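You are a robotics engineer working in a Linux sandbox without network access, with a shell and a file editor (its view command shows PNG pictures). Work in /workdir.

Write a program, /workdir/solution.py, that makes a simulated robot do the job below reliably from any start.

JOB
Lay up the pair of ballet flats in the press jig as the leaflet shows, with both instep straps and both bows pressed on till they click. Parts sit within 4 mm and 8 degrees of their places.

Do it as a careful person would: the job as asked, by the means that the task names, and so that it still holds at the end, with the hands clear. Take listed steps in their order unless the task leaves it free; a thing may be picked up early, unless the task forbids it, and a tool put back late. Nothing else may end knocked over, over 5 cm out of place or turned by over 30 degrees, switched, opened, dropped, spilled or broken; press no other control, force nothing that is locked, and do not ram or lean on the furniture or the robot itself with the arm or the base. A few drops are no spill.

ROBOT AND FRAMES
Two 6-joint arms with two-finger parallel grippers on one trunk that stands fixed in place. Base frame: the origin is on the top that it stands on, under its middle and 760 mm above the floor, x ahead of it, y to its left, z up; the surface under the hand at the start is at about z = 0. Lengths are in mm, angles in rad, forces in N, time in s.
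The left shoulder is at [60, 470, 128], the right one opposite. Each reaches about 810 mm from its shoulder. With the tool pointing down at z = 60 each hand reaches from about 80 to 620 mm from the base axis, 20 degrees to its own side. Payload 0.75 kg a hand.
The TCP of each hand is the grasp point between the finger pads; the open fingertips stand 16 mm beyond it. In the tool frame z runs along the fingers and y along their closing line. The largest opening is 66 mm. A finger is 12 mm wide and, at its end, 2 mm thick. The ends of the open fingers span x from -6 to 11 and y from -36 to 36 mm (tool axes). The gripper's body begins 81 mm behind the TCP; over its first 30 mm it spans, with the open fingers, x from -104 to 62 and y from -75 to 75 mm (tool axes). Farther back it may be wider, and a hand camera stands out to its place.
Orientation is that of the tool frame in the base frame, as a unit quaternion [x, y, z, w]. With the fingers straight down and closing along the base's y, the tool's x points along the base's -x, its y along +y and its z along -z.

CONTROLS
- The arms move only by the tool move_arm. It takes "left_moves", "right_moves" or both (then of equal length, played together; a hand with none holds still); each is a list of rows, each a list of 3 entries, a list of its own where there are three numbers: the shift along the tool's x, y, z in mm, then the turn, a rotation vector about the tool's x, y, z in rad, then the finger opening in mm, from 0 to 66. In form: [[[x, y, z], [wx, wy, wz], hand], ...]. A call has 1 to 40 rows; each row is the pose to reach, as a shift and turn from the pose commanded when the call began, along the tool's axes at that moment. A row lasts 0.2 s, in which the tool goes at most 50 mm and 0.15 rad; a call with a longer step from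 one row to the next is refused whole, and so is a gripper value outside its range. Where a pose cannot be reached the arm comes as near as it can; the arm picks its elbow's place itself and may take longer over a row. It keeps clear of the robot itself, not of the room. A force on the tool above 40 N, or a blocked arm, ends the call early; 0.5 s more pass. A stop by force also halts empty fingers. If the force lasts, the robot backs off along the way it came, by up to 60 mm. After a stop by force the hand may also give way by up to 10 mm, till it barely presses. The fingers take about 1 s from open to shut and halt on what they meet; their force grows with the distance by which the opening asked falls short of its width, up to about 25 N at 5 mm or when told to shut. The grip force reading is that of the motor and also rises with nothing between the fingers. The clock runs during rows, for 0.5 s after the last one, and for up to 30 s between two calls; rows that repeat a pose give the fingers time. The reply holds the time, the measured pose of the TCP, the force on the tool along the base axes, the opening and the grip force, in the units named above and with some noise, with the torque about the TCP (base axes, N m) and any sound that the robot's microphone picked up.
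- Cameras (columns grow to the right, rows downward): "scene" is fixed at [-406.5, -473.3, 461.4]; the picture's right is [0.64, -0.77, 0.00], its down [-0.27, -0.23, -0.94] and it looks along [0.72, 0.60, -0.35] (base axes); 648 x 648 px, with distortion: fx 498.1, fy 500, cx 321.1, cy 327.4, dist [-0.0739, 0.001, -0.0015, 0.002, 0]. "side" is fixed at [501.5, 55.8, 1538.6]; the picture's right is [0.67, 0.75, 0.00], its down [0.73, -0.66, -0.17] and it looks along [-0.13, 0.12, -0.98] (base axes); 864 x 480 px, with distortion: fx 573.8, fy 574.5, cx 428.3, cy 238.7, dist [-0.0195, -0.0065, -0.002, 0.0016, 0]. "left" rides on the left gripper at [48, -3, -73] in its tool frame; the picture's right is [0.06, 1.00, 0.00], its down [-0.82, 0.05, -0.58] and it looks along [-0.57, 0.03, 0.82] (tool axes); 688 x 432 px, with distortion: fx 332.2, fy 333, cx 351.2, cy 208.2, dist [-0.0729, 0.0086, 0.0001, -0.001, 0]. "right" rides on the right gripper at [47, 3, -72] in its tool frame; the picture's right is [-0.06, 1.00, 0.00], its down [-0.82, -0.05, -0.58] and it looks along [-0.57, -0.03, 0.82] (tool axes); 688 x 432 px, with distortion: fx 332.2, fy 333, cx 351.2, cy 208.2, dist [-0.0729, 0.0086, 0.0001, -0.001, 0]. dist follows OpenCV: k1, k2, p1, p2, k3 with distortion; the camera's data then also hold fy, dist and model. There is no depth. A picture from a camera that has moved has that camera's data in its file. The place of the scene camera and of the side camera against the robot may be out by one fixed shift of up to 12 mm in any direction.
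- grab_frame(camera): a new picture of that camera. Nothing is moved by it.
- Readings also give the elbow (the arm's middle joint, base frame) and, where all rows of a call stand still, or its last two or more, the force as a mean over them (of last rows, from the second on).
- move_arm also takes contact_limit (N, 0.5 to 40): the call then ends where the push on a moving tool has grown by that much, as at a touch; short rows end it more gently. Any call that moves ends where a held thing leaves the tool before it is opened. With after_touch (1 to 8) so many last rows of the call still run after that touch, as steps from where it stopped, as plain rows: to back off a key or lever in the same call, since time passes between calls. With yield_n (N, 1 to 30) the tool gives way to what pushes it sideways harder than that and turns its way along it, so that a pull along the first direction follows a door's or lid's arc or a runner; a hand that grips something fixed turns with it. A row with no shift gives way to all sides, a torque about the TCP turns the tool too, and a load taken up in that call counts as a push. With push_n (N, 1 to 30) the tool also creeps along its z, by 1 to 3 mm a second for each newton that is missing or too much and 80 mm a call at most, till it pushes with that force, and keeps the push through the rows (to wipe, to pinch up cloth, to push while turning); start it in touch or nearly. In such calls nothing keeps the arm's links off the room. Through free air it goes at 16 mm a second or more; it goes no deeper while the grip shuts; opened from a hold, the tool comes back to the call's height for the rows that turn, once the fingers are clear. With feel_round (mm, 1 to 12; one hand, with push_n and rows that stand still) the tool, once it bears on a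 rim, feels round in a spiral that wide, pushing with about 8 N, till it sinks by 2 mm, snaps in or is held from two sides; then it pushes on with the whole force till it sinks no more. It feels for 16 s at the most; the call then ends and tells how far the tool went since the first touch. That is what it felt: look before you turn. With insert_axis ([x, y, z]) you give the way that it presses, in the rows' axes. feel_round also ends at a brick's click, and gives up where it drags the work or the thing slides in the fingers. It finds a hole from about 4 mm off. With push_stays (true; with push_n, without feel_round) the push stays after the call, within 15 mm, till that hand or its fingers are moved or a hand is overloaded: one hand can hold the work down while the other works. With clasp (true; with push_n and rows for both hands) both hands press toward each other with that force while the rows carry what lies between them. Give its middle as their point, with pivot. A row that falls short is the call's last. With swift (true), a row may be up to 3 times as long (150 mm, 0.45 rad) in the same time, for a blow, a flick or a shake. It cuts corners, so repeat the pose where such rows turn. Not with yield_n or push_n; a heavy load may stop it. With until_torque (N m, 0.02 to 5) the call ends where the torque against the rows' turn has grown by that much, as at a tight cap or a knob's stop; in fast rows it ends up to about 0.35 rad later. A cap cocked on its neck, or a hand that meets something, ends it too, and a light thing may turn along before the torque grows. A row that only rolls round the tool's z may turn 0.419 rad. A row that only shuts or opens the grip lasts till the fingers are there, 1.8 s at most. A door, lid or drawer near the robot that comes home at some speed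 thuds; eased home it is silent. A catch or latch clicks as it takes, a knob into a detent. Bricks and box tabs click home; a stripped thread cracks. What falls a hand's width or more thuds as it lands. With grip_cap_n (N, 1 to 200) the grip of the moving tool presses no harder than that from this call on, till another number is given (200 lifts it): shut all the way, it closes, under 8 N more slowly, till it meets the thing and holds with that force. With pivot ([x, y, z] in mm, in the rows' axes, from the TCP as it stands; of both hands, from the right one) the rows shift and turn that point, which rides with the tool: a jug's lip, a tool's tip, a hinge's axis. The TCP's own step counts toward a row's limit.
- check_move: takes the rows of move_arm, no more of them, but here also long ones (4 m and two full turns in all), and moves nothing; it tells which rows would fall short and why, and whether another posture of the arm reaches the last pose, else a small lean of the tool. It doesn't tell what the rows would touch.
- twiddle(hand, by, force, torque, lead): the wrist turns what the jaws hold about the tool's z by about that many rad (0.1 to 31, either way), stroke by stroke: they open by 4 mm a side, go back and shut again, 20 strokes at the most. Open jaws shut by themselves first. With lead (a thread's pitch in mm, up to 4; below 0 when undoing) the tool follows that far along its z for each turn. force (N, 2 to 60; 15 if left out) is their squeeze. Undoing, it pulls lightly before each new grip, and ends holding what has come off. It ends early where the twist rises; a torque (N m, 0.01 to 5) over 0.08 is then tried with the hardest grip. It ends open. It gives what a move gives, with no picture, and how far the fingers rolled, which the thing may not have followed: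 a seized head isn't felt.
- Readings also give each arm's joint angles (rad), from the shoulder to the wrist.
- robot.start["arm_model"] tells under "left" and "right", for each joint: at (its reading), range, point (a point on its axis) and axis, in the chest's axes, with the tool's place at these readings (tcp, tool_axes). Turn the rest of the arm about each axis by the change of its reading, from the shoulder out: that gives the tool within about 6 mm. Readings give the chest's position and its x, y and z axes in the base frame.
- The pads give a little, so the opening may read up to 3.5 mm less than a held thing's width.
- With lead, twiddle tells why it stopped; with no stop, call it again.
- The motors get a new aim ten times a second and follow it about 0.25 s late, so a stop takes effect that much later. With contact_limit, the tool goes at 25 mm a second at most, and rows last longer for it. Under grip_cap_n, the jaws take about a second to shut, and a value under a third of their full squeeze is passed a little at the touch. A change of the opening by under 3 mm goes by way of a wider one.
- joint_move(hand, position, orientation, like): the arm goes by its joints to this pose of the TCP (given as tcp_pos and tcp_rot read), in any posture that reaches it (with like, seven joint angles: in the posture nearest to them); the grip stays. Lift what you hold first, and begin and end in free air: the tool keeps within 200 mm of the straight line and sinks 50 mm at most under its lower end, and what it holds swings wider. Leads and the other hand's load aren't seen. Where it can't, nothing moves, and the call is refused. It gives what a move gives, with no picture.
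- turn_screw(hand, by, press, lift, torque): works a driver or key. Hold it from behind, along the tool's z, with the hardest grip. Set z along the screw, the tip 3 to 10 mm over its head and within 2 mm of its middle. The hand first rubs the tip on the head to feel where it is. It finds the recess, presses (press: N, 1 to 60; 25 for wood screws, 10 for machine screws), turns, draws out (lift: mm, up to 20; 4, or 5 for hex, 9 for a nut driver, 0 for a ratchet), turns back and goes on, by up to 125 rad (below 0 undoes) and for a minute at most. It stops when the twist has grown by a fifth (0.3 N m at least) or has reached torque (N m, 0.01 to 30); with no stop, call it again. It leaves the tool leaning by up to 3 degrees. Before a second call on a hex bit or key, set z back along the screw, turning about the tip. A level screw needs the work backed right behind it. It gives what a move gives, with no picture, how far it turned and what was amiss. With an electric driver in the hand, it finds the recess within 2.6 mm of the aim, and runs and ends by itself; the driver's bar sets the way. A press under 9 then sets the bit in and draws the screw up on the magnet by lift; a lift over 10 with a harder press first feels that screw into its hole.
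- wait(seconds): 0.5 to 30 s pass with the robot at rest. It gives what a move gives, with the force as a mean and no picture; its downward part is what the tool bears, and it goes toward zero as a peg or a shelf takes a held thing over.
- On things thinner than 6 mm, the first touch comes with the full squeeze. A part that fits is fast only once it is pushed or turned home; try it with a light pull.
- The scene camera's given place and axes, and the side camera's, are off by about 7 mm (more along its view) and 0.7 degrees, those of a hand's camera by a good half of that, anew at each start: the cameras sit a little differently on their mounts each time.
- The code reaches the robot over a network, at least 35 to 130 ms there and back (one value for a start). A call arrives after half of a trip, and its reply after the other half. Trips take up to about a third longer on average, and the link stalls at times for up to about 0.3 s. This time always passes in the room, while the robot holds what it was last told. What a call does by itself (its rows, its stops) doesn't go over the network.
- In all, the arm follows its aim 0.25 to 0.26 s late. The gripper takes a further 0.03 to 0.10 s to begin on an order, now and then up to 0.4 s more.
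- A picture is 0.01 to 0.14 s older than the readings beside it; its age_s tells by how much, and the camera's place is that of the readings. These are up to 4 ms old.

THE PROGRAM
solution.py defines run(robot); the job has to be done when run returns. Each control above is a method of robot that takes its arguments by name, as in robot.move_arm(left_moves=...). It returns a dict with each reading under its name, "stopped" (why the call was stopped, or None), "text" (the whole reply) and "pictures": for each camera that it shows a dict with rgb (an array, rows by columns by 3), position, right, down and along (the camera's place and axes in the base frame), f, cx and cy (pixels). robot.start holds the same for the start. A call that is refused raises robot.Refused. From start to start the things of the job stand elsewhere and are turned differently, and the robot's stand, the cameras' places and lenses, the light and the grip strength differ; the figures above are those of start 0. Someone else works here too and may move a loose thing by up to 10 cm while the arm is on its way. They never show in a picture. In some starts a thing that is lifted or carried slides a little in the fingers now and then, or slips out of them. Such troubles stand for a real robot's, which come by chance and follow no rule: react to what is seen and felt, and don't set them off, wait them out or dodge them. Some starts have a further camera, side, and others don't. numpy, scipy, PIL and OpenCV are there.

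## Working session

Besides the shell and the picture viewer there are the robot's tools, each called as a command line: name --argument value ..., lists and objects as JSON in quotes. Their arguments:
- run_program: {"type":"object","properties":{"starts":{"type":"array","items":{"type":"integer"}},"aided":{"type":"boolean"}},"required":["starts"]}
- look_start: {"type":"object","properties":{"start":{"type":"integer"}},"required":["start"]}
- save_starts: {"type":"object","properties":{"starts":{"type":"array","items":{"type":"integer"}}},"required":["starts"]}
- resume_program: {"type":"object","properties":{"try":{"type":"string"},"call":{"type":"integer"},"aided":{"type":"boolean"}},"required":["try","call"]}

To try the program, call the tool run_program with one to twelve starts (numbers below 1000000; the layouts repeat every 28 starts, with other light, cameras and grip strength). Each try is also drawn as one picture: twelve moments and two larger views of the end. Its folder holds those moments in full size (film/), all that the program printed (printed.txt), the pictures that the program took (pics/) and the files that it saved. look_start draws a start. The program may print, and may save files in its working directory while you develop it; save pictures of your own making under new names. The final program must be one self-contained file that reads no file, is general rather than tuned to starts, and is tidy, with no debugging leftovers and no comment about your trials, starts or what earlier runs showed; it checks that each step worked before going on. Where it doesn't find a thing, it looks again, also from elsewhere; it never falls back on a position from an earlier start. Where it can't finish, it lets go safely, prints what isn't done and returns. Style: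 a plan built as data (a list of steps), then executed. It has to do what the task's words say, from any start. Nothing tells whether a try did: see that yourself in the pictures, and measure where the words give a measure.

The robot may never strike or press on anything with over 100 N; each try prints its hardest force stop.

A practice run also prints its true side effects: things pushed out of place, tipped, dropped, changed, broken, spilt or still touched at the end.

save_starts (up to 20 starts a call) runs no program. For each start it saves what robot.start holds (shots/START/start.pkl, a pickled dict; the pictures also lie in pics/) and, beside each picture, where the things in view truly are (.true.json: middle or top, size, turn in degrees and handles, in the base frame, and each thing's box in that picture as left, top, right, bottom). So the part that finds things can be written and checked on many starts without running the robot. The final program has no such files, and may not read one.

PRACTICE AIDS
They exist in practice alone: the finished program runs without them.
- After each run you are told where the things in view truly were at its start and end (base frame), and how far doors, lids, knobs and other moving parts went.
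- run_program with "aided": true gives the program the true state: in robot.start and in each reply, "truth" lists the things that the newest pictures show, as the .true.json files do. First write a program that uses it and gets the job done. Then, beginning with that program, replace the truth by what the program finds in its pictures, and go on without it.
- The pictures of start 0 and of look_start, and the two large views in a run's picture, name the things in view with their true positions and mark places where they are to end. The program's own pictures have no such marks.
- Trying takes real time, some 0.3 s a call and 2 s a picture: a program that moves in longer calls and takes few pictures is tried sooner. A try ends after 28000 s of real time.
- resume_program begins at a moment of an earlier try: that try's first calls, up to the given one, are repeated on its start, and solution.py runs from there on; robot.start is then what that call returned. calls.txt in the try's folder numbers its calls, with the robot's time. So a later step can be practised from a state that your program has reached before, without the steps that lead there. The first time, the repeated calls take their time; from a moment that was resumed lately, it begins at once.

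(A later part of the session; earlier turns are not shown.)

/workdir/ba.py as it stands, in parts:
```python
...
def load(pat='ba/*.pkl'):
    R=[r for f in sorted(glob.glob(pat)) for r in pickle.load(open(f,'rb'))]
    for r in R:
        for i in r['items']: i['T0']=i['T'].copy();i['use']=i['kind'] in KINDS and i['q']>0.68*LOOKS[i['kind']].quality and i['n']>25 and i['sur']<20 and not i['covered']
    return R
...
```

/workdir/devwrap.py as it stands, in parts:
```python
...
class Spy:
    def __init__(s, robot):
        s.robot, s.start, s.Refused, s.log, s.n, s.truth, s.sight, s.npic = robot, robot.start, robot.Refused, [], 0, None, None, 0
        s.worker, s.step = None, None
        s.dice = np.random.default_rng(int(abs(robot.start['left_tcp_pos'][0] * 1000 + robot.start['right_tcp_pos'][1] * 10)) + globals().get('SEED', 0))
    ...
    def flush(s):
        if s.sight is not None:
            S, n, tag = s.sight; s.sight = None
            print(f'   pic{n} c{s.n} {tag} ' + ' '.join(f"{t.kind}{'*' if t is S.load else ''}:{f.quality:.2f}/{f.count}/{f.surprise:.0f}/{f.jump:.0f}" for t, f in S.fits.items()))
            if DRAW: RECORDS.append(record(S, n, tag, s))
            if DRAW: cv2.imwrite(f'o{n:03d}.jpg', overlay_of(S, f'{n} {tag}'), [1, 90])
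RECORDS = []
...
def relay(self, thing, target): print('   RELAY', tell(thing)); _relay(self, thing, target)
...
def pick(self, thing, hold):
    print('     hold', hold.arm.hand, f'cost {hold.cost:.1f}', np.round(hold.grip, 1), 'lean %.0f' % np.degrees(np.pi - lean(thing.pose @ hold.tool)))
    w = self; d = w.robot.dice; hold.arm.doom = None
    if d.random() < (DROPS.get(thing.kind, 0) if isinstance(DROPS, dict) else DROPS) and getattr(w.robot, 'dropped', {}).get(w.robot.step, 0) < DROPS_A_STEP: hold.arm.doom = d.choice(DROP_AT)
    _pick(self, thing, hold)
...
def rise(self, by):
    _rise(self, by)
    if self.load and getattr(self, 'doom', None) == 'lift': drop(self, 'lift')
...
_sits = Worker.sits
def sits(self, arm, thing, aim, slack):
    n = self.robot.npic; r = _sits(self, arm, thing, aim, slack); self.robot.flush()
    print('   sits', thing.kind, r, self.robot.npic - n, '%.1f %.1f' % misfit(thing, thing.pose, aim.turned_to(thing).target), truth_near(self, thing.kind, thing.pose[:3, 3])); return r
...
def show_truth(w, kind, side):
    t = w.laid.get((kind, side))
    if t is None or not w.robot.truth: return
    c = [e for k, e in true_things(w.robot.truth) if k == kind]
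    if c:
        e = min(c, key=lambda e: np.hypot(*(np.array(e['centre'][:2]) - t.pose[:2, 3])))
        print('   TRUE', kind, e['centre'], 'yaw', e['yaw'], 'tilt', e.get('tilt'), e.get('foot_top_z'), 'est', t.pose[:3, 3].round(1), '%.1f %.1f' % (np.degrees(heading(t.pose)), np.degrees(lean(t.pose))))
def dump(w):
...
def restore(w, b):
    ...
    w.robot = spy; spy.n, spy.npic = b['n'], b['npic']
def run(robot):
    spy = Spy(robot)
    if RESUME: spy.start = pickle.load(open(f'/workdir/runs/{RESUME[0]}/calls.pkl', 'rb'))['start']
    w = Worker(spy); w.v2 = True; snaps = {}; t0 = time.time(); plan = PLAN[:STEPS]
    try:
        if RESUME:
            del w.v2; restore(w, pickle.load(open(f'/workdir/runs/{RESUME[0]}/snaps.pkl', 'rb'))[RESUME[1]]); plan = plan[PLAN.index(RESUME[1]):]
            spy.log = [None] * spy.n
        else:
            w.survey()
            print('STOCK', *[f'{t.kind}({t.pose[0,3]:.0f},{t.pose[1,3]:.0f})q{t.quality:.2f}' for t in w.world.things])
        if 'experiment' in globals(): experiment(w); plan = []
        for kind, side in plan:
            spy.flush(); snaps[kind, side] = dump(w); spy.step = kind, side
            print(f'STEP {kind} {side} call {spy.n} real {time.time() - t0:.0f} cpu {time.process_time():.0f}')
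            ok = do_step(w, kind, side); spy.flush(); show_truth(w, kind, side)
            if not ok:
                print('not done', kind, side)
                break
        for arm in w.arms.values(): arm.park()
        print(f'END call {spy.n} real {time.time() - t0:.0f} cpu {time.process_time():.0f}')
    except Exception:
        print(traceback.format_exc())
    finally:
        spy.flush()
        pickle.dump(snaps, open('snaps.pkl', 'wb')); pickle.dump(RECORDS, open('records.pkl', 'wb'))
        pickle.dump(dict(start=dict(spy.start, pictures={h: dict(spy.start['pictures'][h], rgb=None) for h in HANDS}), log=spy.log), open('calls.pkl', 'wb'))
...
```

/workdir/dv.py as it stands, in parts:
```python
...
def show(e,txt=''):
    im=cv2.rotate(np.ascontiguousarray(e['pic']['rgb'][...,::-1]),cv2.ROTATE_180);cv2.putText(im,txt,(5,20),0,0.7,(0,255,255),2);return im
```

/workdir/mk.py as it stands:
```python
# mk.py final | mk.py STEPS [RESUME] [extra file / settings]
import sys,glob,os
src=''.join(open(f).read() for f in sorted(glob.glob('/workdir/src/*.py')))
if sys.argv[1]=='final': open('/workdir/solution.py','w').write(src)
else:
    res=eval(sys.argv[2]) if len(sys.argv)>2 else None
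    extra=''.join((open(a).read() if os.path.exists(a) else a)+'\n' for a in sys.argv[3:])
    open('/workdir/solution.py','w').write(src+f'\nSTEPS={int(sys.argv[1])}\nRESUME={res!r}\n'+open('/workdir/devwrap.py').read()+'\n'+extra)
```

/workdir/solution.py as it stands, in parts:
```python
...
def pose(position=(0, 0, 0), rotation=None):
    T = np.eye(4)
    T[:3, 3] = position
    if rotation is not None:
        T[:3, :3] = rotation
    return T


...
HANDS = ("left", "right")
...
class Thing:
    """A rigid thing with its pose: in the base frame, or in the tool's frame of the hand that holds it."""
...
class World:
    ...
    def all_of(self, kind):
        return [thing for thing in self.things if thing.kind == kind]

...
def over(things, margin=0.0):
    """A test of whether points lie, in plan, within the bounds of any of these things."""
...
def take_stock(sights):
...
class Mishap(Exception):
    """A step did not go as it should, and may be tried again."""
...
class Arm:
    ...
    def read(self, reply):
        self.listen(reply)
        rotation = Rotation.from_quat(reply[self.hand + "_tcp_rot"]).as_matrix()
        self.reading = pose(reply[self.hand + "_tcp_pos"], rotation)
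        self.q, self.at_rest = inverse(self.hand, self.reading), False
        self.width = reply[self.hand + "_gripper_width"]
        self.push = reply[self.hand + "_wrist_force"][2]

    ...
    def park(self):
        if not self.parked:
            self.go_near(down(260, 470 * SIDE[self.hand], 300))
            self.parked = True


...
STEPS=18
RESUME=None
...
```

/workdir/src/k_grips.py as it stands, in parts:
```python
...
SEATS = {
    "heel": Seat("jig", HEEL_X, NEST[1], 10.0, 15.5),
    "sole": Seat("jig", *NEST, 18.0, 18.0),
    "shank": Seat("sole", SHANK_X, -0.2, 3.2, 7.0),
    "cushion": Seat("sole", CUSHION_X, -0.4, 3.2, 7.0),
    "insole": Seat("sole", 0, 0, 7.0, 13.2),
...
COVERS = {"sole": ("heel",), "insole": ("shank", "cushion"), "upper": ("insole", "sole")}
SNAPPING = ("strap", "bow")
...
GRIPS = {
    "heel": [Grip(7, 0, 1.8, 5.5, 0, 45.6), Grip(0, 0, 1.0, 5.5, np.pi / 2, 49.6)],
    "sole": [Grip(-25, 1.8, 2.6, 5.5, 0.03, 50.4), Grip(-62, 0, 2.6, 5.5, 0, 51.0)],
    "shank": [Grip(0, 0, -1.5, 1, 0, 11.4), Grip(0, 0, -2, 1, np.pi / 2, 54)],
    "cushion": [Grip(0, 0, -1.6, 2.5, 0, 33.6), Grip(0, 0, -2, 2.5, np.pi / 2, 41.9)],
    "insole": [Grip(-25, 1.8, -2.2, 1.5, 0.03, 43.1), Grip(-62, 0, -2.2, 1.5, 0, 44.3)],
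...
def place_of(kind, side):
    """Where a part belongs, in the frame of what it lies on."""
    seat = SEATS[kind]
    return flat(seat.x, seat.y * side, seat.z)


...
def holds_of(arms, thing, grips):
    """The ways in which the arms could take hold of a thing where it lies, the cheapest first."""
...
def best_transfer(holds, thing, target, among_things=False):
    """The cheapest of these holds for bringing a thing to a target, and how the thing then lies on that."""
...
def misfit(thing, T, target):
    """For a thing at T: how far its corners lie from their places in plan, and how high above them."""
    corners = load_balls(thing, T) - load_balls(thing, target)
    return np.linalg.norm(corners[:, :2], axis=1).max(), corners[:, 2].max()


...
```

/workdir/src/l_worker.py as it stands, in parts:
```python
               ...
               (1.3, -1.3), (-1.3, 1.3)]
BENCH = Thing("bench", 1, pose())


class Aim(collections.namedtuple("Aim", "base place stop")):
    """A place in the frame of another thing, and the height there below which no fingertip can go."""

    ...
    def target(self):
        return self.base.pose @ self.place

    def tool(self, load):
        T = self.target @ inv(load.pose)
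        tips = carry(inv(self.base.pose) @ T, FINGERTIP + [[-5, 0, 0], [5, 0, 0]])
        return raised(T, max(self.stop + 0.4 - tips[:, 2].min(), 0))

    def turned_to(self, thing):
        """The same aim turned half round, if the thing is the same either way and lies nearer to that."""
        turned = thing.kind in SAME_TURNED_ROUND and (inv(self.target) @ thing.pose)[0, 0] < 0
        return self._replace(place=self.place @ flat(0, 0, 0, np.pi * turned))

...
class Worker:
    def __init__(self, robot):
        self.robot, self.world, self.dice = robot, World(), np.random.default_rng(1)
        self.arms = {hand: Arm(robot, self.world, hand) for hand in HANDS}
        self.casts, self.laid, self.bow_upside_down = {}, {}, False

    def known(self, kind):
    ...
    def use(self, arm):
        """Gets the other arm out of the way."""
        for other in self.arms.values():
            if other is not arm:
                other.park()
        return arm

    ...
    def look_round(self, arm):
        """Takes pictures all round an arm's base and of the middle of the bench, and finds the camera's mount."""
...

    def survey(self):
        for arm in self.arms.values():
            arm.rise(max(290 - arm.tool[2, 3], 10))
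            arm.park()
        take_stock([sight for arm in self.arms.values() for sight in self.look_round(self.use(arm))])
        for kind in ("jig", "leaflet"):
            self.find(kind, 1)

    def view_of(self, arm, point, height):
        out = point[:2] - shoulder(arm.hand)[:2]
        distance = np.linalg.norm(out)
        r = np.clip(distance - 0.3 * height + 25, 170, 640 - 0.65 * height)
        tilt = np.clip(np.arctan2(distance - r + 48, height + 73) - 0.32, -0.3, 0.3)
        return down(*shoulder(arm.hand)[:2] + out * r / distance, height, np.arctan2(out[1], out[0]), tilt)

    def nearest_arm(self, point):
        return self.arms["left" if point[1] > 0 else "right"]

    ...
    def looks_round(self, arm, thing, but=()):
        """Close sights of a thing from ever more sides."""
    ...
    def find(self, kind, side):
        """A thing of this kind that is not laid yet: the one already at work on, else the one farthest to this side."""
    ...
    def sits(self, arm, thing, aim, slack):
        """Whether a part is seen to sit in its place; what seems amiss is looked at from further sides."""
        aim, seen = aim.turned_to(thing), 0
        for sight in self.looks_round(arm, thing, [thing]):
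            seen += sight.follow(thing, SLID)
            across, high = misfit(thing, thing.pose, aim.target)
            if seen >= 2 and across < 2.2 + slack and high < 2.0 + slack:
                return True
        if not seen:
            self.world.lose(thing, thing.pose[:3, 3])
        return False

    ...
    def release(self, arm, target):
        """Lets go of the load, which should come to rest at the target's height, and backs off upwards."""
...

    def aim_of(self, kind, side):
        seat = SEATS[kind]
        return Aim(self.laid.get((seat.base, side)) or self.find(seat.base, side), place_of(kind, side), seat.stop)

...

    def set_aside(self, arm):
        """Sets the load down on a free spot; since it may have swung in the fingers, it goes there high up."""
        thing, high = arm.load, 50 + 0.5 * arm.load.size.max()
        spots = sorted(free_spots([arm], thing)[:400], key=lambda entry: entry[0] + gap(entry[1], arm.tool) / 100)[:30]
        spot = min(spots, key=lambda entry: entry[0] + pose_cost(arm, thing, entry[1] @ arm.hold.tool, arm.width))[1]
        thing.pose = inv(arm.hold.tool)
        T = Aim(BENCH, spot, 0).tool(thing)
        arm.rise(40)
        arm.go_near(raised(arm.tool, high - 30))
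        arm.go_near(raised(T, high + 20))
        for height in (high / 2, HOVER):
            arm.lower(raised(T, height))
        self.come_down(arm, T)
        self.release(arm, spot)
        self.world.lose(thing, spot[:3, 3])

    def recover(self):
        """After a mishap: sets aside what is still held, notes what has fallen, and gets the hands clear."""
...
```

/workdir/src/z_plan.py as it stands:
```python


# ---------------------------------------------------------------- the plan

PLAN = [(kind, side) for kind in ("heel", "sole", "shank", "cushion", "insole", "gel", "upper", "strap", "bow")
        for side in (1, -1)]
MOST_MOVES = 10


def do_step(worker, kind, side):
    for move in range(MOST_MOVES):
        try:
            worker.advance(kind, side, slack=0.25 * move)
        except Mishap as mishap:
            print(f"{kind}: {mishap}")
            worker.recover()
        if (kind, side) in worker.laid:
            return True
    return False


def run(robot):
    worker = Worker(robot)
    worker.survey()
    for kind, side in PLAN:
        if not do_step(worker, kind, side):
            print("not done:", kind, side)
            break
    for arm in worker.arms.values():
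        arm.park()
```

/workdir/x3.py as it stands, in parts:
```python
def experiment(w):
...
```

```bash
cd /workdir && cat src/j_arm* src/k_grips*
```

```text
# ---------------------------------------------------------------- moving an arm

FINGERTIP = np.array([3.0, 0.0, 15.7])
WIDE_OPEN = 66.0
JOINTS = np.arange(6)
# By how much each joint comes to rest beyond its order when it has turned forwards (first row) or backwards, and by
# how much more the shoulder does so for each mm that the arm reaches out.
JOINT_LAG = np.array([[-1, -4, 1, -3, -6, -2.7], [1.3, -1, 15.6, 3.7, 4, 2.8]]) / 1e3
SHOULDER_LAG = np.outer([20.5, 72], JOINTS == 1) / 1e6
RUN_UP = np.array([0.012, 0.016, 0.018, 0.022, 0.016, 0.024])


class Mishap(Exception):
    """A step did not go as it should, and may be tried again."""


class Refusal(Mishap):
    """The robot has refused a move."""


def down(x, y, z, yaw=0.0, tilt=0.0):
    """A pose with the fingers downwards; the camera looks towards the yaw, and the tilt swings the tips that way."""
    return pose((x, y, z), rot_z(yaw) @ rot_y(-tilt) @ TOOL_DOWN)


def raised(T, by):
    return pose(T[:3, 3] + [0, 0, by], T[:3, :3])


class Arm:
    """One arm. Its joints stick and lag, so exact poses are always approached the same way, from above."""

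    def __init__(self, robot, world, hand):
        self.robot, self.world, self.hand = robot, world, hand
        self.load, self.hold, self.held_width = None, None, 0.0
        self.parked, self.at_rest, self.clicked, self.refused = False, False, False, []
        self.backwards, self.trims = np.zeros(6, int), np.zeros((2, 6))
        self.read(robot.start)
        self.given_mount = inv(self.reading) @ given_pose(robot.start["pictures"][hand])

    def listen(self, reply):
        heard = " ".join(line for line in reply["text"].lower().splitlines() if line.startswith("heard"))
        for word in re.findall(r"snap|click|pop", heard):
            self.clicked = word != "pop"
        return reply

    def read(self, reply):
        self.listen(reply)
        rotation = Rotation.from_quat(reply[self.hand + "_tcp_rot"]).as_matrix()
        self.reading = pose(reply[self.hand + "_tcp_pos"], rotation)
        self.q, self.at_rest = inverse(self.hand, self.reading), False
        self.width = reply[self.hand + "_gripper_width"]
        self.push = reply[self.hand + "_wrist_force"][2]

    def picture(self):
        """A picture that belongs to the last readings."""
        if not self.at_rest:
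            self.wait(0.5)
        return self.listen(self.robot.grab_frame(camera=self.hand))["pictures"][self.hand]

    def wait(self, seconds):
        self.read(self.robot.wait(seconds=seconds))
        self.at_rest = True

    @property
    def tool(self):
        return self.world.tool(self.hand, self.q)

    @property
    def holds_load(self):
        return self.width > self.held_width - 4

    def joints(self, T):
        q = self.world.joints(self.hand, T)
        if joint_room(q) < -0.02:
            raise Mishap(f"a pose is out of the {self.hand} arm's reach")
        return q

    def set_opening(self, opening):
        row = [[0, 0, 0], [0, 0, 0], float(np.clip(opening, 0, WIDE_OPEN))]
        self.read(self.robot.move_arm(**{self.hand + "_moves": [row]}))

    def order(self, q):
        T = forward(self.hand, q)
        try:
            reply = self.robot.joint_move(hand=self.hand, position=T[:3, 3].tolist(), like=np.insert(q, 2, 0).tolist(),
                                          orientation=Rotation.from_matrix(T[:3, :3]).as_quat().tolist())
        except self.robot.Refused as refusal:
            self.refused.append(q)
            raise Refusal(f"a move was refused ({refusal})") from None
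        self.read(reply)
        self.parked, self.refused = False, [other for other in self.refused if np.abs(q - other).max() > 0.08]
        if reply["stopped"]:
            raise Mishap(f"a move was stopped ({reply['stopped']})")

    def lags(self, q):
        reach = np.linalg.norm(forward(self.hand, q)[:2, 3] - shoulder(self.hand)[:2])
        return JOINT_LAG + SHOULDER_LAG * reach + self.trims

    def send(self, goal):
        """Orders the joints so that they come to rest at these readings."""
        self.backwards = np.where(np.abs(goal - self.q) > 0.004, goal < self.q, self.backwards)
        self.order(goal - self.lags(goal)[self.backwards, JOINTS])

    def swing(self, goal):
        """Sends the joints on a long way; in stages, if that is refused as one move."""
        try:
            self.send(goal)
        except Refusal:
            for q in np.linspace(self.q, goal, 5)[1:]:
                self.send(q)

    def allows(self, q, margin=0.0):
        """Whether a posture is within the joints' ranges and unlike any that has been refused."""
        return joint_room(q) > margin and all(np.abs(q - other).max() > 0.08 for other in self.refused)

    def within_reach(self, T, radius=None):
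        """The joint readings for a pose in free air, drawn towards the middle of the arm's range as far as need be."""
        out = T[:2, 3] - shoulder(self.hand)[:2]
        distance = np.linalg.norm(out)
        for r in np.linspace(min(distance, radius or distance), 300, 40):
            q = self.world.joints(self.hand, pose([*(T[:2, 3] + out * (r / distance - 1)), T[2, 3]], T[:3, :3]))
            if q is not None:
                q[5] = np.clip(q[5], JOINT_LOW[5] + 0.01, JOINT_HIGH[5] - 0.01)
                if self.allows(q) and room_for_arm(self.world, self.hand, q, finger_balls(self.width)) > 0:
                    return q
        return None

    def rooms(self, postures):
        """How far the arm and its load are from everything else in each of these postures."""
        balls = finger_balls(self.width)
        if self.load:
            balls = np.vstack([balls, load_balls(self.load, self.load.pose)])
        things = [thing for thing in self.world.things if not thing.holder]
        return np.array([min(room_for_arm(self.world, self.hand, q, balls) + 10,
                             room_among(things, placed(self.world.tool(self.hand, q), np.vstack([balls, BODY_BALLS]))))
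                         for q in postures])

    def way_is_clear(self, start, end, margin):
        """Whether a move by the joints keeps this far from everything, or at least gains room towards its middle."""
        room = self.rooms(np.linspace(start, end, 2 + int(np.abs(end - start).max() / 0.06)))
        ramp = np.arange(len(room)) * margin / 5 - 3
        return (room >= np.minimum(margin, np.minimum(room[0] + ramp, room[-1] + ramp[::-1]))).all()

    def ways_to(self, goal):
        """Rows of postures that lead to a goal, ever higher up and nearer to the arm's base."""
        yield [goal]
        ends = [self.world.tool(self.hand, q) for q in (self.q, goal)]
        above = [self.within_reach(raised(T, max(100 - T[2, 3], 0))) for T in ends]
        for height, radius in ((100, None), (130, None), (170, None), (150, 380), (230, 380), (300, 300), (340, 240)):
            first, last = (self.within_reach(raised(T, max(height - T[2, 3], 0)), radius) for T in ends)
            for way in ([last], [first], [first, last], [above[0], first, last, above[1]]):
                if all(q is not None for q in way):
                    yield way + [goal]

    def travel(self, goal):
        """Goes to these joint readings by the lowest way that is clear."""
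        for margin in (22.0, 8.0):
            for way in self.ways_to(goal):
                if all(self.way_is_clear(a, b, margin) for a, b in zip([self.q] + way, way)):
                    for q in way:
                        self.swing(q)
                    return
        raise Mishap(f"the {self.hand} arm finds no clear way")

    def go_near(self, T):
        """Goes to a pose in free air, or as near to it as reach and room allow."""
        for lift in range(0, 150, 10):
            goal = self.within_reach(raised(T, lift))
            if goal is not None and self.rooms([goal])[0] > 9:
                return self.travel(goal)
        raise Mishap(f"a pose is out of the {self.hand} arm's reach")

    def approach(self, T, from_afar=False):
        """Comes down to a pose with a short run-up in every joint, and learns by how much the joints lag there."""
        q = self.joints(T)
        back = np.linalg.solve(jacobian(self.hand, q), np.r_[T[2, :3], 0, 0, 0]) * 20
        back = np.where(back > 0.003, 1, -1) * np.clip(np.abs(back), RUN_UP, 0.15)
        if from_afar:
            self.trims *= 0.5
        (self.travel if from_afar else self.send)(q + back)
        self.send(q)
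        self.wait(0.8)
        self.trims[self.backwards, JOINTS] += 0.7 * (self.q - q)
        self.trims = np.clip(self.trims, -0.02, 0.02)

    def lower(self, T):
        self.send(self.joints(T))

    def rise(self, by):
        """Goes straight up; first the joints take up their slack, so that all of them set off together."""
        goal = self.within_reach(raised(self.tool, by))
        if goal is None:
            raise Mishap(f"the {self.hand} arm cannot rise")
        forwards, backwards = self.lags(self.q)
        share = 0.5 - np.clip((goal - self.q) / 0.02, -0.42, 0.42)
        self.order(self.q - forwards - share * (backwards - forwards))
        self.send(goal)

    def park(self):
        if not self.parked:
            self.go_near(down(260, 470 * SIDE[self.hand], 300))
            self.parked = True


# ---------------------------------------------------------------- where parts go and how they are held

# For each kind: what it lies on, its place there for the left shoe, and the height below which no fingertip can go.
Seat = collections.namedtuple("Seat", "base x y z stop")
SEATS = {
    "heel": Seat("jig", HEEL_X, NEST[1], 10.0, 15.5),
    "sole": Seat("jig", *NEST, 18.0, 18.0),
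    "shank": Seat("sole", SHANK_X, -0.2, 3.2, 7.0),
    "cushion": Seat("sole", CUSHION_X, -0.4, 3.2, 7.0),
    "insole": Seat("sole", 0, 0, 7.0, 13.2),
    "gel": Seat("insole", GEL_X, 0, 0, 2.7),
    "upper": Seat("sole", 0, 0, 9.7, 14.0),
    "strap": Seat("upper", *LEDGES, LEDGE_TOP, 10.0),
    "bow": Seat("upper", *STUD, STUD_TOP, 22.0),
}
COVERS = {"sole": ("heel",), "insole": ("shank", "cushion"), "upper": ("insole", "sole")}
SNAPPING = ("strap", "bow")

# Where the fingertips go on a left part, how high they may be at most, the turn of their closing line from the part's
# y, and the width that they meet. The first grip of each kind is for laying it in; the others only serve to fetch it.
Grip = collections.namedtuple("Grip", "x y z top turn width")
GRIPS = {
    "heel": [Grip(7, 0, 1.8, 5.5, 0, 45.6), Grip(0, 0, 1.0, 5.5, np.pi / 2, 49.6)],
    "sole": [Grip(-25, 1.8, 2.6, 5.5, 0.03, 50.4), Grip(-62, 0, 2.6, 5.5, 0, 51.0)],
    "shank": [Grip(0, 0, -1.5, 1, 0, 11.4), Grip(0, 0, -2, 1, np.pi / 2, 54)],
    "cushion": [Grip(0, 0, -1.6, 2.5, 0, 33.6), Grip(0, 0, -2, 2.5, np.pi / 2, 41.9)],
    "insole": [Grip(-25, 1.8, -2.2, 1.5, 0.03, 43.1), Grip(-62, 0, -2.2, 1.5, 0, 44.3)],
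    "gel": [Grip(0, 0, 0.3, 4, 0, 23.1), Grip(0, 0, 0, 4, np.pi / 2, 28.9)],
    "upper": [Grip(-34, 1.3, 10.0, 22, 0.02, 42.2), Grip(-62, 0, 10.0, 28, 0, 44.3)],
    "strap": [Grip(0, 0, 4.0, 12, 0, 54.8), Grip(0, 0, 22, 27, np.pi / 2, 11.8)],
    "bow": [Grip(0, 0, 1.5, 6, 0, 36.3), Grip(0, 0, 1.0, 6, np.pi / 2, 10.6)],
}
# A toppled part is turned up about the line between the fingers, which then passes through it at this height.
AXLE_HEIGHT = {"strap": 6.0, "bow": 4.4}
TILTS = np.radians([0, 8, -8, 16, -16, 26, -26])
TURNING_TILTS = np.radians([-42, -36, -28, -16, 0, 20, 50])
Hold = collections.namedtuple("Hold", "cost arm grip tool")


def place_of(kind, side):
    """Where a part belongs, in the frame of what it lies on."""
    seat = SEATS[kind]
    return flat(seat.x, seat.y * side, seat.z)


def grips_of(thing):
    if not thing.topple:
        return GRIPS[thing.kind]
    grip, T = GRIPS[thing.kind][0], resting(points_of(thing.kind), thing.topple * np.pi / 2)
    x, _, z = carry(T, (grip.x, 0, AXLE_HEIGHT[thing.kind]))
    return [grip._replace(x=x, z=z - 4.2, top=z)]


def tool_on_part(thing, grip, flip, tilt):
    """The tool's pose in the part's frame."""
    return down(grip.x, grip.y * thing.side, grip.z + 5 * abs(np.sin(tilt)), grip.turn * thing.side + flip, tilt) @ pose(-FINGERTIP)


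def neighbours(world, thing, T):
    return [other for other in world.things if other is not thing and not other.holder and gap(other.pose, T) < 330]


def free_grip(world, thing, grip):
    """The grip, moved up as far as what lies under the fingertips makes needful."""
    tips = [(x, y * (grip.width / 2 + out), 0) for x in (-4, 0, 4) for y in (1, -1) for out in (1.5, 4, 7.5)]
    tips = carry(thing.pose @ tool_on_part(thing, grip, 0, 0) @ pose(FINGERTIP), tips)
    return grip._replace(z=grip.z + max((ground(neighbours(world, thing, thing.pose), tips) + 0.2 - tips[:, 2]).max(), 0))


def holds_of(arms, thing, grips):
    """The ways in which the arms could take hold of a thing where it lies, the cheapest first."""
    holds = []
    for wanted in grips:
        grip = free_grip(arms[0].world, thing, wanted)
        for arm, flip, tilt in itertools.product(arms, (0, np.pi), TURNING_TILTS if thing.topple else TILTS):
            tool = tool_on_part(thing, grip, flip, tilt)
            cost = 3 * (abs(tilt) + np.pi - lean(thing.pose @ tool)) + 5 * max(grip.z - grip.top, 0)
            cost += min(grip.z - wanted.z, 3) ** 2 / 4 + 4 * (abs(grip.x) > 40)
            holds.append(Hold(cost + pose_cost(arm, thing, thing.pose @ tool, grip.width + 12), arm, grip, tool))
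    return sorted((hold for hold in holds if hold.cost < np.inf), key=lambda hold: hold.cost)


def pose_cost(arm, thing, T, opening, among_things=True):
    """How awkward a pose of the tool is: near the end of the arm's range, or close to other things."""
    world, hand = arm.world, arm.hand
    q, above = world.joints(hand, T), world.joints(hand, raised(T, 40))
    if not (arm.allows(q, 0.03) and arm.allows(above, 0.03)) or room_among([], placed(T, BODY_BALLS)) < 2:
        return np.inf
    fingers = finger_balls(min(opening, WIDE_OPEN))
    room = min(room_for_arm(world, hand, posture, fingers) for posture in (q, above))
    if room < 4:
        return np.inf
    cost = (max(30 - room, 0) / 12) ** 2 + max(1.1 - q[2], 0) ** 2 * 6 + max(q[2] - 2.5, 0) * 2
    cost += max(abs(q[3]) - 1.2, 0) * 3 + max(0.7 - q[4], 0) * 6
    if among_things:
        cost += 1.5 * clash(neighbours(world, thing, T), placed(T, np.vstack([fingers[fingers[:, 2] < 10], BODY_BALLS])))
    return cost


def ways_to_lie(thing, hold):
    """How a held thing can be set down on a target, each with a cost; a toppled one as far turned up as can be."""
    if not thing.topple:
        return [(0, flat(0, 0, 0, turn)) for turn in ((0, np.pi) if thing.kind in SAME_TURNED_ROUND else (0,))]
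    for short, way in itertools.product(range(0, 90 * thing.topple - 75, 4), (1, -1)[:thing.topple]):
        lie = resting(thing.points, way * np.radians(short - 90 * thing.topple))
        if room_among([], placed(lie @ hold.tool, BODY_BALLS)) > 2.5:
            return [(short / 3, lie)]
    return [(30 * thing.topple - 8, np.eye(4))]


def come_to_rest(thing):
    """The thing as it will lie once it has rolled about its y onto its nearest face."""
    T = thing.pose @ resting(points_of(thing.kind), thing.topple * np.pi / 2)
    quarters = round(np.arctan2(-T[2, 0], T[2, 2]) / (np.pi / 2))
    yaw = np.arctan2(-T[0, 1], T[1, 1]) + np.pi * (quarters < 0)
    return Thing(thing.kind, thing.side, flat(*carry(thing.pose, (0, 0, thing.size[2] / 2))[:2], 0, yaw), abs(quarters))


def best_transfer(holds, thing, target, among_things=False):
    """The cheapest of these holds for bringing a thing to a target, and how the thing then lies on that."""
    options = []
    for hold in holds:
        for extra, lie in ways_to_lie(thing, hold):
            T = lie @ hold.tool
            cost = hold.cost + extra + pose_cost(hold.arm, thing, target @ T, hold.grip.width + 12, among_things)
            if cost < np.inf:
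                options.append((hold._replace(cost=cost + 0.8 * (T[0, 0] > 0)), lie))
    return min(options, key=lambda option: option[0].cost, default=None)


def misfit(thing, T, target):
    """For a thing at T: how far its corners lie from their places in plan, and how high above them."""
    corners = load_balls(thing, T) - load_balls(thing, target)
    return np.linalg.norm(corners[:, :2], axis=1).max(), corners[:, 2].max()


def free_spots(arms, thing):
    """Poses on the bench that these arms reach and where a thing has room, each with a cost; the cheapest first."""
    world, (x, y, yaw) = arms[0].world, np.mgrid[70:451:20, -600:601:20, -2:2.1:2 / 3].reshape(3, -1)
    half = max(thing.size[0] / 2 - 35, 0)
    line = (x + 1j * y + np.exp(1j * yaw) * np.linspace(-half, half, 5)[:, None]).ravel()
    points = np.c_[line.real, line.imag, np.full(len(line), 5.0)]
    distances = [thing_distance(other, points) for other in world.things if other is not thing]
    distances += [np.linalg.norm(points[:, :2] - around[:2], axis=1) - 70 for around in world.lost.values()]
    room = np.min(distances + [cell_distance(world, arm.hand, points) for arm in arms], axis=0).reshape(5, -1).min(0)
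    reach = np.array([np.hypot(x - shoulder(arm.hand)[0], y - shoulder(arm.hand)[1]) for arm in arms])
    cost = np.maximum(90 - room, 0) / 10 + reach.max(0) / 100 + 0.1 * np.abs(yaw)
    fitting = np.flatnonzero((room > 44) & (reach.min(0) > 220) & (reach.max(0) < 570))
    return [(cost[k], flat(x[k], y[k], 0, yaw[k])) for k in fitting[np.argsort(cost[fitting])]]


def best_relay(holds, thing, layers):
    """One of these holds, and a pose on a free spot to which it brings a thing so that one of the layers reaches it."""
    options = []
    for arm in {hold.arm.hand: hold.arm for hold in holds}.values():
        own = sorted((hold for hold in holds if hold.arm is arm), key=lambda hold: hold.cost + ways_to_lie(thing, hold)[0][0])[:6]
        spots = free_spots([arm] if arm in layers or thing.topple else [arm, layers[0]], thing)
        for cost, spot in spots[:20] + spots[20::len(spots) // 20 + 1]:
            choice = best_transfer(own, thing, spot, True)
            if choice:
                options.append((cost + choice[0].cost, choice[0], spot @ choice[1]))
    if not options:
        raise Mishap(f"the {thing.kind} cannot be fetched from where it lies")
    return min(options, key=lambda option: option[0])[1:]
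```

```bash
cd /workdir && sed -i 's/        s.worker, s.step = None, None/        s.worker, s.step, s.dropped = None, None, {}/' devwrap.py && grep -n "dropped" devwrap.py && python3 mk.py 18 None "DROPS=0.2" && python3 -c "import ast;ast.parse(open('solution.py').read())" && cat sm.py lg.sh && python3 sm.py 022 | head -80; df -h /workdir | tail -1; du -sh runs
```

```text
10:        s.worker, s.step, s.dropped = None, None, {}
92:    if d.random() < (DROPS.get(thing.kind, 0) if isinstance(DROPS, dict) else DROPS) and getattr(w.robot, 'dropped', {}).get(w.robot.step, 0) < DROPS_A_STEP: hold.arm.doom = d.choice(DROP_AT)
98:    arm.robot.dropped = dict(getattr(arm.robot, 'dropped', {})); arm.robot.dropped[arm.robot.step] = arm.robot.dropped.get(arm.robot.step, 0) + 1
104:    raise Mishap('dropped on purpose')
# sm.py run [width] [most] : the unusual lines of each start's log
import sys,glob,re
W=int(sys.argv[2]) if len(sys.argv)>2 else 170;M=int(sys.argv[3]) if len(sys.argv)>3 else 22
for d in sorted(glob.glob(f'runs/{sys.argv[1]}*')):
    print('==',d[5:]);step='';out=[];sit=None
    for l in open(d+'/log.txt'):
        l=l.rstrip().replace('np.float64','').replace('; the commanded pose is now the measured one','').replace(' (the readings are from after the stop)','')
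        if l.startswith('STEP'): step=' '.join(l.split()[1:3])+' c'+l.split()[4];continue
        if l.startswith('   sits'):
            p=l.split()
            if p[2]=='True' and p[3]=='2' and float(p[4])<1.7 and float(p[5])<1.8: continue
        elif l.startswith('     hold'):
            if float(l.split()[3])<6: continue
        elif l.startswith(('STOCK','     c','   pic','   TRUE','     strays')) or "['heard: snap']" in l and step.startswith(('strap','bow')): continue
        out.append(f' [{step}] '+l.strip()[:W])
    o=[l for k,l in enumerate(out) if l not in out[:k]]
    print('\n'.join(o[:M]))
# lg.sh run from-pattern lines
f=$(ls -d runs/$1* | tail -1)/log.txt
awk -v p="$2" '$0~p{f=1} f' $f | sed -e 's/look_with_load/lwl/; s/np.float64//g; s/the commanded pose is now the measured one//g' | cut -c1-${4:-190} | head -${3:-80}
== 022_start54
 [sole 1 c149] Traceback (most recent call last):
 [sole 1 c149] File "solution.py", line 2299, in run
 [sole 1 c149] ok = do_step(w, kind, side); spy.flush(); show_truth(w, kind, side)
 [sole 1 c149] File "solution.py", line 2098, in do_step
 [sole 1 c149] worker.advance(kind, side, slack=0.25 * move)
 [sole 1 c149] ~~~~~~~~~~~~~~^^^^^^^^^^^^^^^^^^^^^^^^^^^^^^^
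 [sole 1 c149] File "solution.py", line 2042, in advance
 [sole 1 c149] self.lay(thing, choice[0], aim._replace(place=aim.place @ choice[1]), slack)
 [sole 1 c149] ~~~~~~~~^^^^^^^^^^^^^^^^^^^^^^^^^^^^^^^^^^^^^^^^^^^^^^^^^^^^^^^^^^^^^^^^^^^^
 [sole 1 c149] File "solution.py", line 2049, in lay
 [sole 1 c149] self.pick(thing, hold)
 [sole 1 c149] ~~~~~~~~~^^^^^^^^^^^^^
 [sole 1 c149] File "solution.py", line 2210, in pick
 [sole 1 c149] if d.random() < (DROPS.get(thing.kind, 0) if isinstance(DROPS, dict) else DROPS) and getattr(w.robot, 'dropped', {}).get(w.robot.step, 0) < DROPS_A_STEP: hold.arm.doom = 
 [sole 1 c149] ^^^^^^^^^^^^^^^^^^^^^^^^^^^^^^^^^^^
 [sole 1 c149] AttributeError: 'function' object has no attribute 'get'
 [sole 1 c149] 
== 022_start55
 [heel -1 c109] Traceback (most recent call last):
 [heel -1 c109] File "solution.py", line 2299, in run
 [heel -1 c109] ok = do_step(w, kind, side); spy.flush(); show_truth(w, kind, side)
 [heel -1 c109] File "solution.py", line 2098, in do_step
 [heel -1 c109] worker.advance(kind, side, slack=0.25 * move)
 [heel -1 c109] ~~~~~~~~~~~~~~^^^^^^^^^^^^^^^^^^^^^^^^^^^^^^^
 [heel -1 c109] File "solution.py", line 2042, in advance
 [heel -1 c109] self.lay(thing, choice[0], aim._replace(place=aim.place @ choice[1]), slack)
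 [heel -1 c109] ~~~~~~~~^^^^^^^^^^^^^^^^^^^^^^^^^^^^^^^^^^^^^^^^^^^^^^^^^^^^^^^^^^^^^^^^^^^^
 [heel -1 c109] File "solution.py", line 2049, in lay
 [heel -1 c109] self.pick(thing, hold)
 [heel -1 c109] ~~~~~~~~~^^^^^^^^^^^^^
 [heel -1 c109] File "solution.py", line 2210, in pick
 [heel -1 c109] if d.random() < (DROPS.get(thing.kind, 0) if isinstance(DROPS, dict) else DROPS) and getattr(w.robot, 'dropped', {}).get(w.robot.step, 0) < DROPS_A_STEP: hold.arm.doom = 
 [heel -1 c109] ^^^^^^^^^^^^^^^^^^^^^^^^^^^^^^^^^^^
 [heel -1 c109] AttributeError: 'function' object has no attribute 'get'
 [heel -1 c109] 
== 022_start56
 [heel -1 c104] RELAY heel+1 top0 [ 315.9 -315.     3.7] yaw -170 lean 0 q0.98
 [heel -1 c104] Traceback (most recent call last):
 [heel -1 c104] File "solution.py", line 2299, in run
 [heel -1 c104] ok = do_step(w, kind, side); spy.flush(); show_truth(w, kind, side)
 [heel -1 c104] File "solution.py", line 2098, in do_step
 [heel -1 c104] worker.advance(kind, side, slack=0.25 * move)
 [heel -1 c104] ~~~~~~~~~~~~~~^^^^^^^^^^^^^^^^^^^^^^^^^^^^^^^
 [heel -1 c104] File "solution.py", line 2042, in advance
 [heel -1 c104] self.lay(thing, choice[0], aim._replace(place=aim.place @ choice[1]), slack)
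 [heel -1 c104] ~~~~~~~~^^^^^^^^^^^^^^^^^^^^^^^^^^^^^^^^^^^^^^^^^^^^^^^^^^^^^^^^^^^^^^^^^^^^
 [heel -1 c104] File "solution.py", line 2049, in lay
 [heel -1 c104] self.pick(thing, hold)
 [heel -1 c104] ~~~~~~~~~^^^^^^^^^^^^^
 [heel -1 c104] File "solution.py", line 2210, in pick
 [heel -1 c104] if d.random() < (DROPS.get(thing.kind, 0) if isinstance(DROPS, dict) else DROPS) and getattr(w.robot, 'dropped', {}).get(w.robot.step, 0) < DROPS_A_STEP: hold.arm.doom = 
 [heel -1 c104] ^^^^^^^^^^^^^^^^^^^^^^^^^^^^^^^^^^^
 [heel -1 c104] AttributeError: 'function' object has no attribute 'get'
 [heel -1 c104] 
== 022_start57
 [heel 1 c69] sits heel True 3 0.9 2.0 TRUE [249.0, 152.0, 17.0] 0.0 tilt 0
 [heel -1 c110] sits heel False 5 2.1 3.7 TRUE [249.0, 48.0, 17.0] 0.0 tilt 0
 [heel -1 c110] heel: the heel does not sit in its place
 [heel -1 c110] sits heel True 3 0.9 1.6 TRUE [249.0, 48.0, 17.0] 0.0 tilt 0
 [shank 1 c271] Traceback (most recent call last):
 [shank 1 c271] File "solution.py", line 2299, in run
 [shank 1 c271] ok = do_step(w, kind, side); spy.flush(); show_truth(w, kind, side)
 [shank 1 c271] File "solution.py", line 2098, in do_step
 [shank 1 c271] worker.advance(kind, side, slack=0.25 * move)
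 [shank 1 c271] ~~~~~~~~~~~~~~^^^^^^^^^^^^^^^^^^^^^^^^^^^^^^^
 [shank 1 c271] File "solution.py", line 2042, in advance
 [shank 1 c271] self.lay(thing, choice[0], aim._replace(place=aim.place @ choice[1]), slack)
 [shank 1 c271] ~~~~~~~~^^^^^^^^^^^^^^^^^^^^^^^^^^^^^^^^^^^^^^^^^^^^^^^^^^^^^^^^^^^^^^^^^^^^
 [shank 1 c271] File "solution.py", line 2049, in lay
 [shank 1 c271] self.pick(thing, hold)
 [shank 1 c271] ~~~~~~~~~^^^^^^^^^^^^^
 [shank 1 c271] File "solution.py", line 2210, in pick
 [shank 1 c271] if d.random() < (DROPS.get(thing.kind, 0) if isinstance(DROPS, dict) else DROPS) and getattr(w.robot, 'dropped', {}).get(w.robot.step, 0) < DROPS_A_STEP: hold.arm.doom = 
 [shank 1 c271] ^^^^^^^^^^^^^^^^^^^^^^^^^^^^^^^^^^^
 [shank 1 c271] AttributeError: 'function' object has no attribute 'get'
 [shank 1 c271] 
== 022_start58
 [heel 1 c69] Traceback (most recent call last):
 [heel 1 c69] File "solution.py", line 2299, in run
/dev/vda        252G  4.2G   77G   6% /
2.5G	runsException ignored on flushing sys.stdout:
BrokenPipeError: [Errno 32] Broken pipe
```

```bash
cd /workdir && cp -r src old/src6 && cp devwrap.py old/devwrap6.py && cat ed.py && python3 - <<'E'
from ed import sub
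import re
f='src/l_worker.py'
s=open(f).read()
s=s.replace('''BENCH = Thing("bench", 1, pose())
''','''BENCH = Thing("bench", 1, pose())

# The action names a method of the worker; that makes one try and returns the steps that are to take this one's place.
Step = collections.namedtuple("Step", "action kind side", defaults=("", 0))
''')
s=s.replace('''        self.casts, self.laid, self.bow_upside_down = {}, {}, False
''','''        self.casts, self.laid, self.bow_upside_down, self.work_disturbed = {}, {}, False, False
''')
a=s.index('    def survey(self):');b=s.index('    def view_of(')
s=s[:a]+s[b:]
a=s.index('    def aim_of(self, kind, side):');b=s.index('    def set_aside(')
s=s[:a]+'''    def transfer(self, thing, hold, aim, slack):
        arm, snaps = hold.arm, thing.kind in SNAPPING
        self.pick(thing, hold)
        (self.press_on if snaps else self.put)(arm, aim)
        self.release(arm, aim.target)
        if not self.sits(thing, aim, slack + snaps, arm) or (snaps and not arm.clicked):
            raise Mishap(f"the {thing.kind} does not sit in its place")

'''+s[b:]
s=s.replace('''    def sits(self, arm, thing, aim, slack):''','''    def sits(self, thing, aim, slack, arm=None):''')
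s=s.replace('''        for sight in self.looks_round(arm, thing, [thing]):
            seen +=''','''        for sight in self.looks_round(arm or self.nearest_arm(aim.target[:3, 3]), thing, [thing]):
            seen +=''')
s+='''
    # ------------------------------------------------------------ the steps

    def aim_of(self, step):
        seat = SEATS[step.kind]
        base = self.laid.get((seat.base, step.side)) or self.find(seat.base, step.side)
        return Aim(base, place_of(step.kind, step.side), seat.stop)

    def cover(self, step, covered):
        for kind in COVERS.get(step.kind, ()):
            self.laid[kind, step.side].covered = covered

    def checks_due(self):
        """After a stray part has lain on the work: steps that check all laid parts that show."""
        due, self.work_disturbed = self.work_disturbed, False
        return [Step("check", *key) for key, thing in self.laid.items() if due and not thing.covered]

    def survey(self, step, slack):
        for arm in self.arms.values():
            arm.rise(max(290 - arm.tool[2, 3], 10))
            arm.park()
        take_stock([sight for arm in self.arms.values() for sight in self.look_round(self.use(arm))])
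        return []

    def locate(self, step, slack):
        self.find(step.kind, 1)
        return []

    def lay(self, step, slack):
        """Makes one move with a part: into its place if it can go there at once, else to where it can."""
        aim, thing = self.aim_of(step), self.find(step.kind, step.side)
        off = misfit(thing, thing.pose, aim.turned_to(thing).target)[0]
        if step.kind in SNAPPING or off > 4 or not self.sits(thing, aim, slack):
            thing = self.find(step.kind, step.side)
            if self.bow_upside_down:
                thing.topple, self.bow_upside_down = thing.topple or 2, False
            astray = off > 12 and over(self.world.all_of("jig"), 15)(thing.pose[None, :3, 3])[0]
            self.work_disturbed |= astray
            direct = not thing.topple and not (astray and step.kind in COVERS)
            choice = direct and best_transfer(holds_of(list(self.arms.values()), thing, GRIPS[step.kind][:1]), thing, aim.target)
            if not choice or choice[0].cost > (20 if thing.relayed else 10):
                self.relay(thing, aim.target)
                return self.checks_due() + [step]
            self.transfer(thing, choice[0], aim._replace(place=aim.place @ choice[1]), slack)
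        self.cover(step, True)
        checks = self.checks_due()
        self.laid[step.kind, step.side] = thing
        return checks

    def check(self, step, slack):
        """Looks again at a laid part, and has it laid anew if it is clearly out of its place."""
        if self.sits(self.laid[step.kind, step.side], self.aim_of(step), slack + 1.6):
            return []
        del self.laid[step.kind, step.side]
        self.cover(step, False)
        return [step._replace(action="lay")]

    def withdraw(self, step, slack):
        for arm in self.arms.values():
            arm.park()
        return []
'''
open(f,'w').write(s)
open('src/z_plan.py','w').write('''

# ---------------------------------------------------------------- the plan

LEAFLET_ORDER = ("heel", "sole", "shank", "cushion", "insole", "gel", "upper", "strap", "bow")
PLAN = ([Step("survey"), Step("locate", "jig"), Step("locate", "leaflet")]
        + [Step("lay", kind, side) for kind in LEAFLET_ORDER for side in (1, -1)]
        + [Step("check", kind, side) for side in (-1, 1) for kind in ("upper", "strap", "bow")])
MOST_TRIES = 12


def told(step):
    return " ".join(filter(None, (step.action, {1: "left", -1: "right"}.get(step.side), step.kind)))


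def carry_out(worker, plan):
    """Works through the steps, each with more slack for every new try, and returns those that are not done."""
    todo, tries = list(plan), collections.Counter()
    while todo and tries[todo[0]] < MOST_TRIES:
        step = todo[0]
        try:
            todo[:1] = getattr(worker, step.action)(step, slack=0.2 * tries[step])
        except Exception as mishap:
            print(f"{told(step)}: {mishap}")
            worker.recover()
        tries[step] += 1
    return todo


def run(robot):
    worker = Worker(robot)
    left = carry_out(worker, PLAN) + carry_out(worker, [Step("withdraw")])
    print("Not done: " + "; ".join(map(told, left)) if left else "Both shoes are laid up.")
''')
f='src/k_grips.py'
s=open(f).read()
s=s.replace('"upper": ("insole", "sole")}','"upper": ("sole", "insole", "gel")}')
open(f,'w').write(s)

f='devwrap.py'
s=open(f).read()
s=s.replace('''def sits(self, arm, thing, aim, slack):
    n = self.robot.npic; r = _sits(self, arm, thing, aim, slack)''','''def sits(self, thing, aim, slack, arm=None):
    n = self.robot.npic; r = _sits(self, thing, aim, slack, arm)''')
a=s.index('def run(robot):')
s=s[:a]+'''SNAPS = {}
T0 = time.time()
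def wrap_step(name):
    inner = getattr(Worker, name)
    def outer(w, step, slack):
        spy = w.robot; spy.flush()
        key = (step.kind, step.side) if name == 'lay' else tuple(step)
        if key not in SNAPS and name != 'survey': SNAPS[key] = dump(w)
        if spy.step != key: print(f"STEP {step.kind if name == 'lay' else name + ':' + step.kind} {step.side} call {spy.n} real {time.time() - T0:.0f} cpu {time.process_time():.0f}")
        spy.step = key
        out = inner(w, step, slack); spy.flush()
        if name == 'survey': print('STOCK', *[f'{t.kind}({t.pose[0,3]:.0f},{t.pose[1,3]:.0f})q{t.quality:.2f}' for t in w.world.things])
        if name == 'lay' and step not in out: show_truth(w, step.kind, step.side)
        if out and out != [step]: print('   THEN', '; '.join(map(told, out)))
        return out
    setattr(Worker, name, outer)
for name in ('survey', 'locate', 'lay', 'check', 'withdraw'): wrap_step(name)
def run(robot):
    spy = Spy(robot)
    if RESUME: spy.start = pickle.load(open(f'/workdir/runs/{RESUME[0]}/calls.pkl', 'rb'))['start']
    w = Worker(spy); w.v2 = True; plan = PLAN if STEPS >= 18 else PLAN[:STEPS + 3]
    try:
        if RESUME:
            restore(w, pickle.load(open(f'/workdir/runs/{RESUME[0]}/snaps.pkl', 'rb'))[RESUME[1]])
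            plan = plan[PLAN.index(Step(*(('lay',) + RESUME[1])[-3:])):]
            spy.log = [None] * spy.n
        if 'experiment' in globals():
            if not RESUME: carry_out(w, PLAN[:3])
            plan = experiment(w) or []
        left = carry_out(w, plan) + carry_out(w, [Step('withdraw')])
        if left: print('NOT DONE', '; '.join(map(told, left)))
        print(f'END call {spy.n} real {time.time() - T0:.0f} cpu {time.process_time():.0f}')
    except Exception:
        print(traceback.format_exc())
    finally:
        spy.flush()
        pickle.dump(SNAPS, open('snaps.pkl', 'wb')); pickle.dump(RECORDS, open('records.pkl', 'wb'))
        pickle.dump(dict(start=dict(spy.start, pictures={h: dict(spy.start['pictures'][h], rgb=None) for h in HANDS}), log=spy.log), open('calls.pkl', 'wb'))
_print = print
_out = open('log.txt', 'w', buffering=1)
def print(*a, **k):
    _print(*a, **k, file=_out)
    e = sys.exc_info()[1]
    if e is not None and not isinstance(e, Mishap) and sys._getframe(1).f_code.co_name == 'carry_out': _print(traceback.format_exc(), file=_out)
'''
open(f,'w').write(s)
E
python3 mk.py 18 None "DROPS=0.2" && python3 -c "import ast;ast.parse(open('solution.py').read())"; cat t18.py; cat rp.py
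```

```text
def sub(f,a,b):
    s=open(f).read();assert s.count(a)==1,(f,a,s.count(a));open(f,'w').write(s.replace(a,b))
from rp import *
run,step=sys.argv[1],eval(sys.argv[2]);last=int(sys.argv[3])
w,C=state(run,step)
_m=Aim.miss
def miss(self,arm):
    m=_m(self,arm);print('  c',w.robot.n,sys._getframe(1).f_code.co_name,'miss %.2f'%m,'rel',(pose_step(inv(self.target)@arm.tool@arm.load.pose)*[1,1,1,57,57,57]).round(1),'inhand',(pose_step(arm.hold.tool@arm.load.pose)*[1,1,1,57,57,57]).round(1))
    if w.robot.n>last: sys.exit()
    return m
Aim.miss=miss
do_step(w,*step)
# offline replay of a dev run
import glob,pickle,sys,time,os,builtins
_src=''.join(open(f).read() for f in sorted(glob.glob('/workdir/src/*.py')))
_dev=open('/workdir/devwrap.py').read().split('_print = print')[0]
open('/workdir/_all.py','w').write(_src+'\n'+_dev)
exec(compile(_src+'\n'+_dev,'/workdir/_all.py','exec'))
from sheet import sheet
DRAW=False;VERBOSE=False
def rundir(name): return sorted(glob.glob(f'/workdir/runs/{name}*'))[-1]
def decode(r):
    r=dict(r)
    if r.get('pictures'): r['pictures']={k:dict(v,rgb=np.ascontiguousarray(cv2.imdecode(v['rgb'],1)[...,::-1])) for k,v in r['pictures'].items()}
    return r
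class Done(BaseException): pass
class Fake:
    class Refused(Exception): pass
    def __init__(s,C,n=0): s.start=C['start'];s.log=C['log'];s.i=n
    def __getattr__(s,name):
        if name.startswith('__'): raise AttributeError(name)
        def call(**kw):
            if s.i>=len(s.log): raise Done
            if s.log[s.i][0]!=name:
                if name=='grab_frame':
                    while s.log[s.i][0]!=name: s.i+=1
                else: return s.last
            nm,k,r=s.log[s.i];s.i+=1
            if isinstance(r,str): raise s.Refused(r)
            if name!='grab_frame': s.last=r
            return decode(r)
        return call
def state(name,step):
    d=rundir(name);C=pickle.load(open(d+'/calls.pkl','rb'));S=pickle.load(open(d+'/snaps.pkl','rb'))
    f=Fake(C);spy=Spy(f);w=Worker(spy);restore(w,S[step]);f.i=spy.n;return w,C
def sights_of(w,C,calls=None):
    """all pictures of a run as sights: {picture number: (sight, call index, truth)}"""
    out={};n=0;last=C['start']
    for i,e in enumerate(C['log']):
        if e is None: continue
        nm,kw,r=e
        if isinstance(r,str): continue
        if nm=='grab_frame':
            n+=1
            if calls is None or n in calls:
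                h=kw['camera'];S=Sight(w.world,h,inverse(h,pose(last[h+'_tcp_pos'],Rotation.from_quat(last[h+'_tcp_rot']).as_matrix())),Picture(decode(r)['pictures'][h],w.casts[h]),last[h+'_gripper_width'],w.dice);S.truth=r.get('truth');S.call=i+1;out[n]=S
        else: last=r
    return out
def zoom(S,things,box,k=4,wire=False,rot=True):
    x0,y0,x1,y1=box;W,H=S.picture.size
    im=np.clip(S.picture.rgb[...,::-1],0,255).astype(np.uint8)[::-1,::-1][y0:y1,x0:x1]
    im=cv2.resize(((im/255.)**.7*255).astype(np.uint8),None,fx=k,fy=k,interpolation=cv2.INTER_CUBIC)
    def px(p): return ((np.array([W-1,H-1])-S.picture.pixels(p)-[x0,y0])+.5)*k-.5
    for t in things:
        T=S.expected(t)
        m=Marks.in_sight(S.picture,t.meshes,T,S.others(t),most=600)
        for u in px(carry(T,m.points)): cv2.circle(im,(int(u[0]*8),int(u[1]*8)),9,(0,255,0),-1,cv2.LINE_AA,3)
    return im
```

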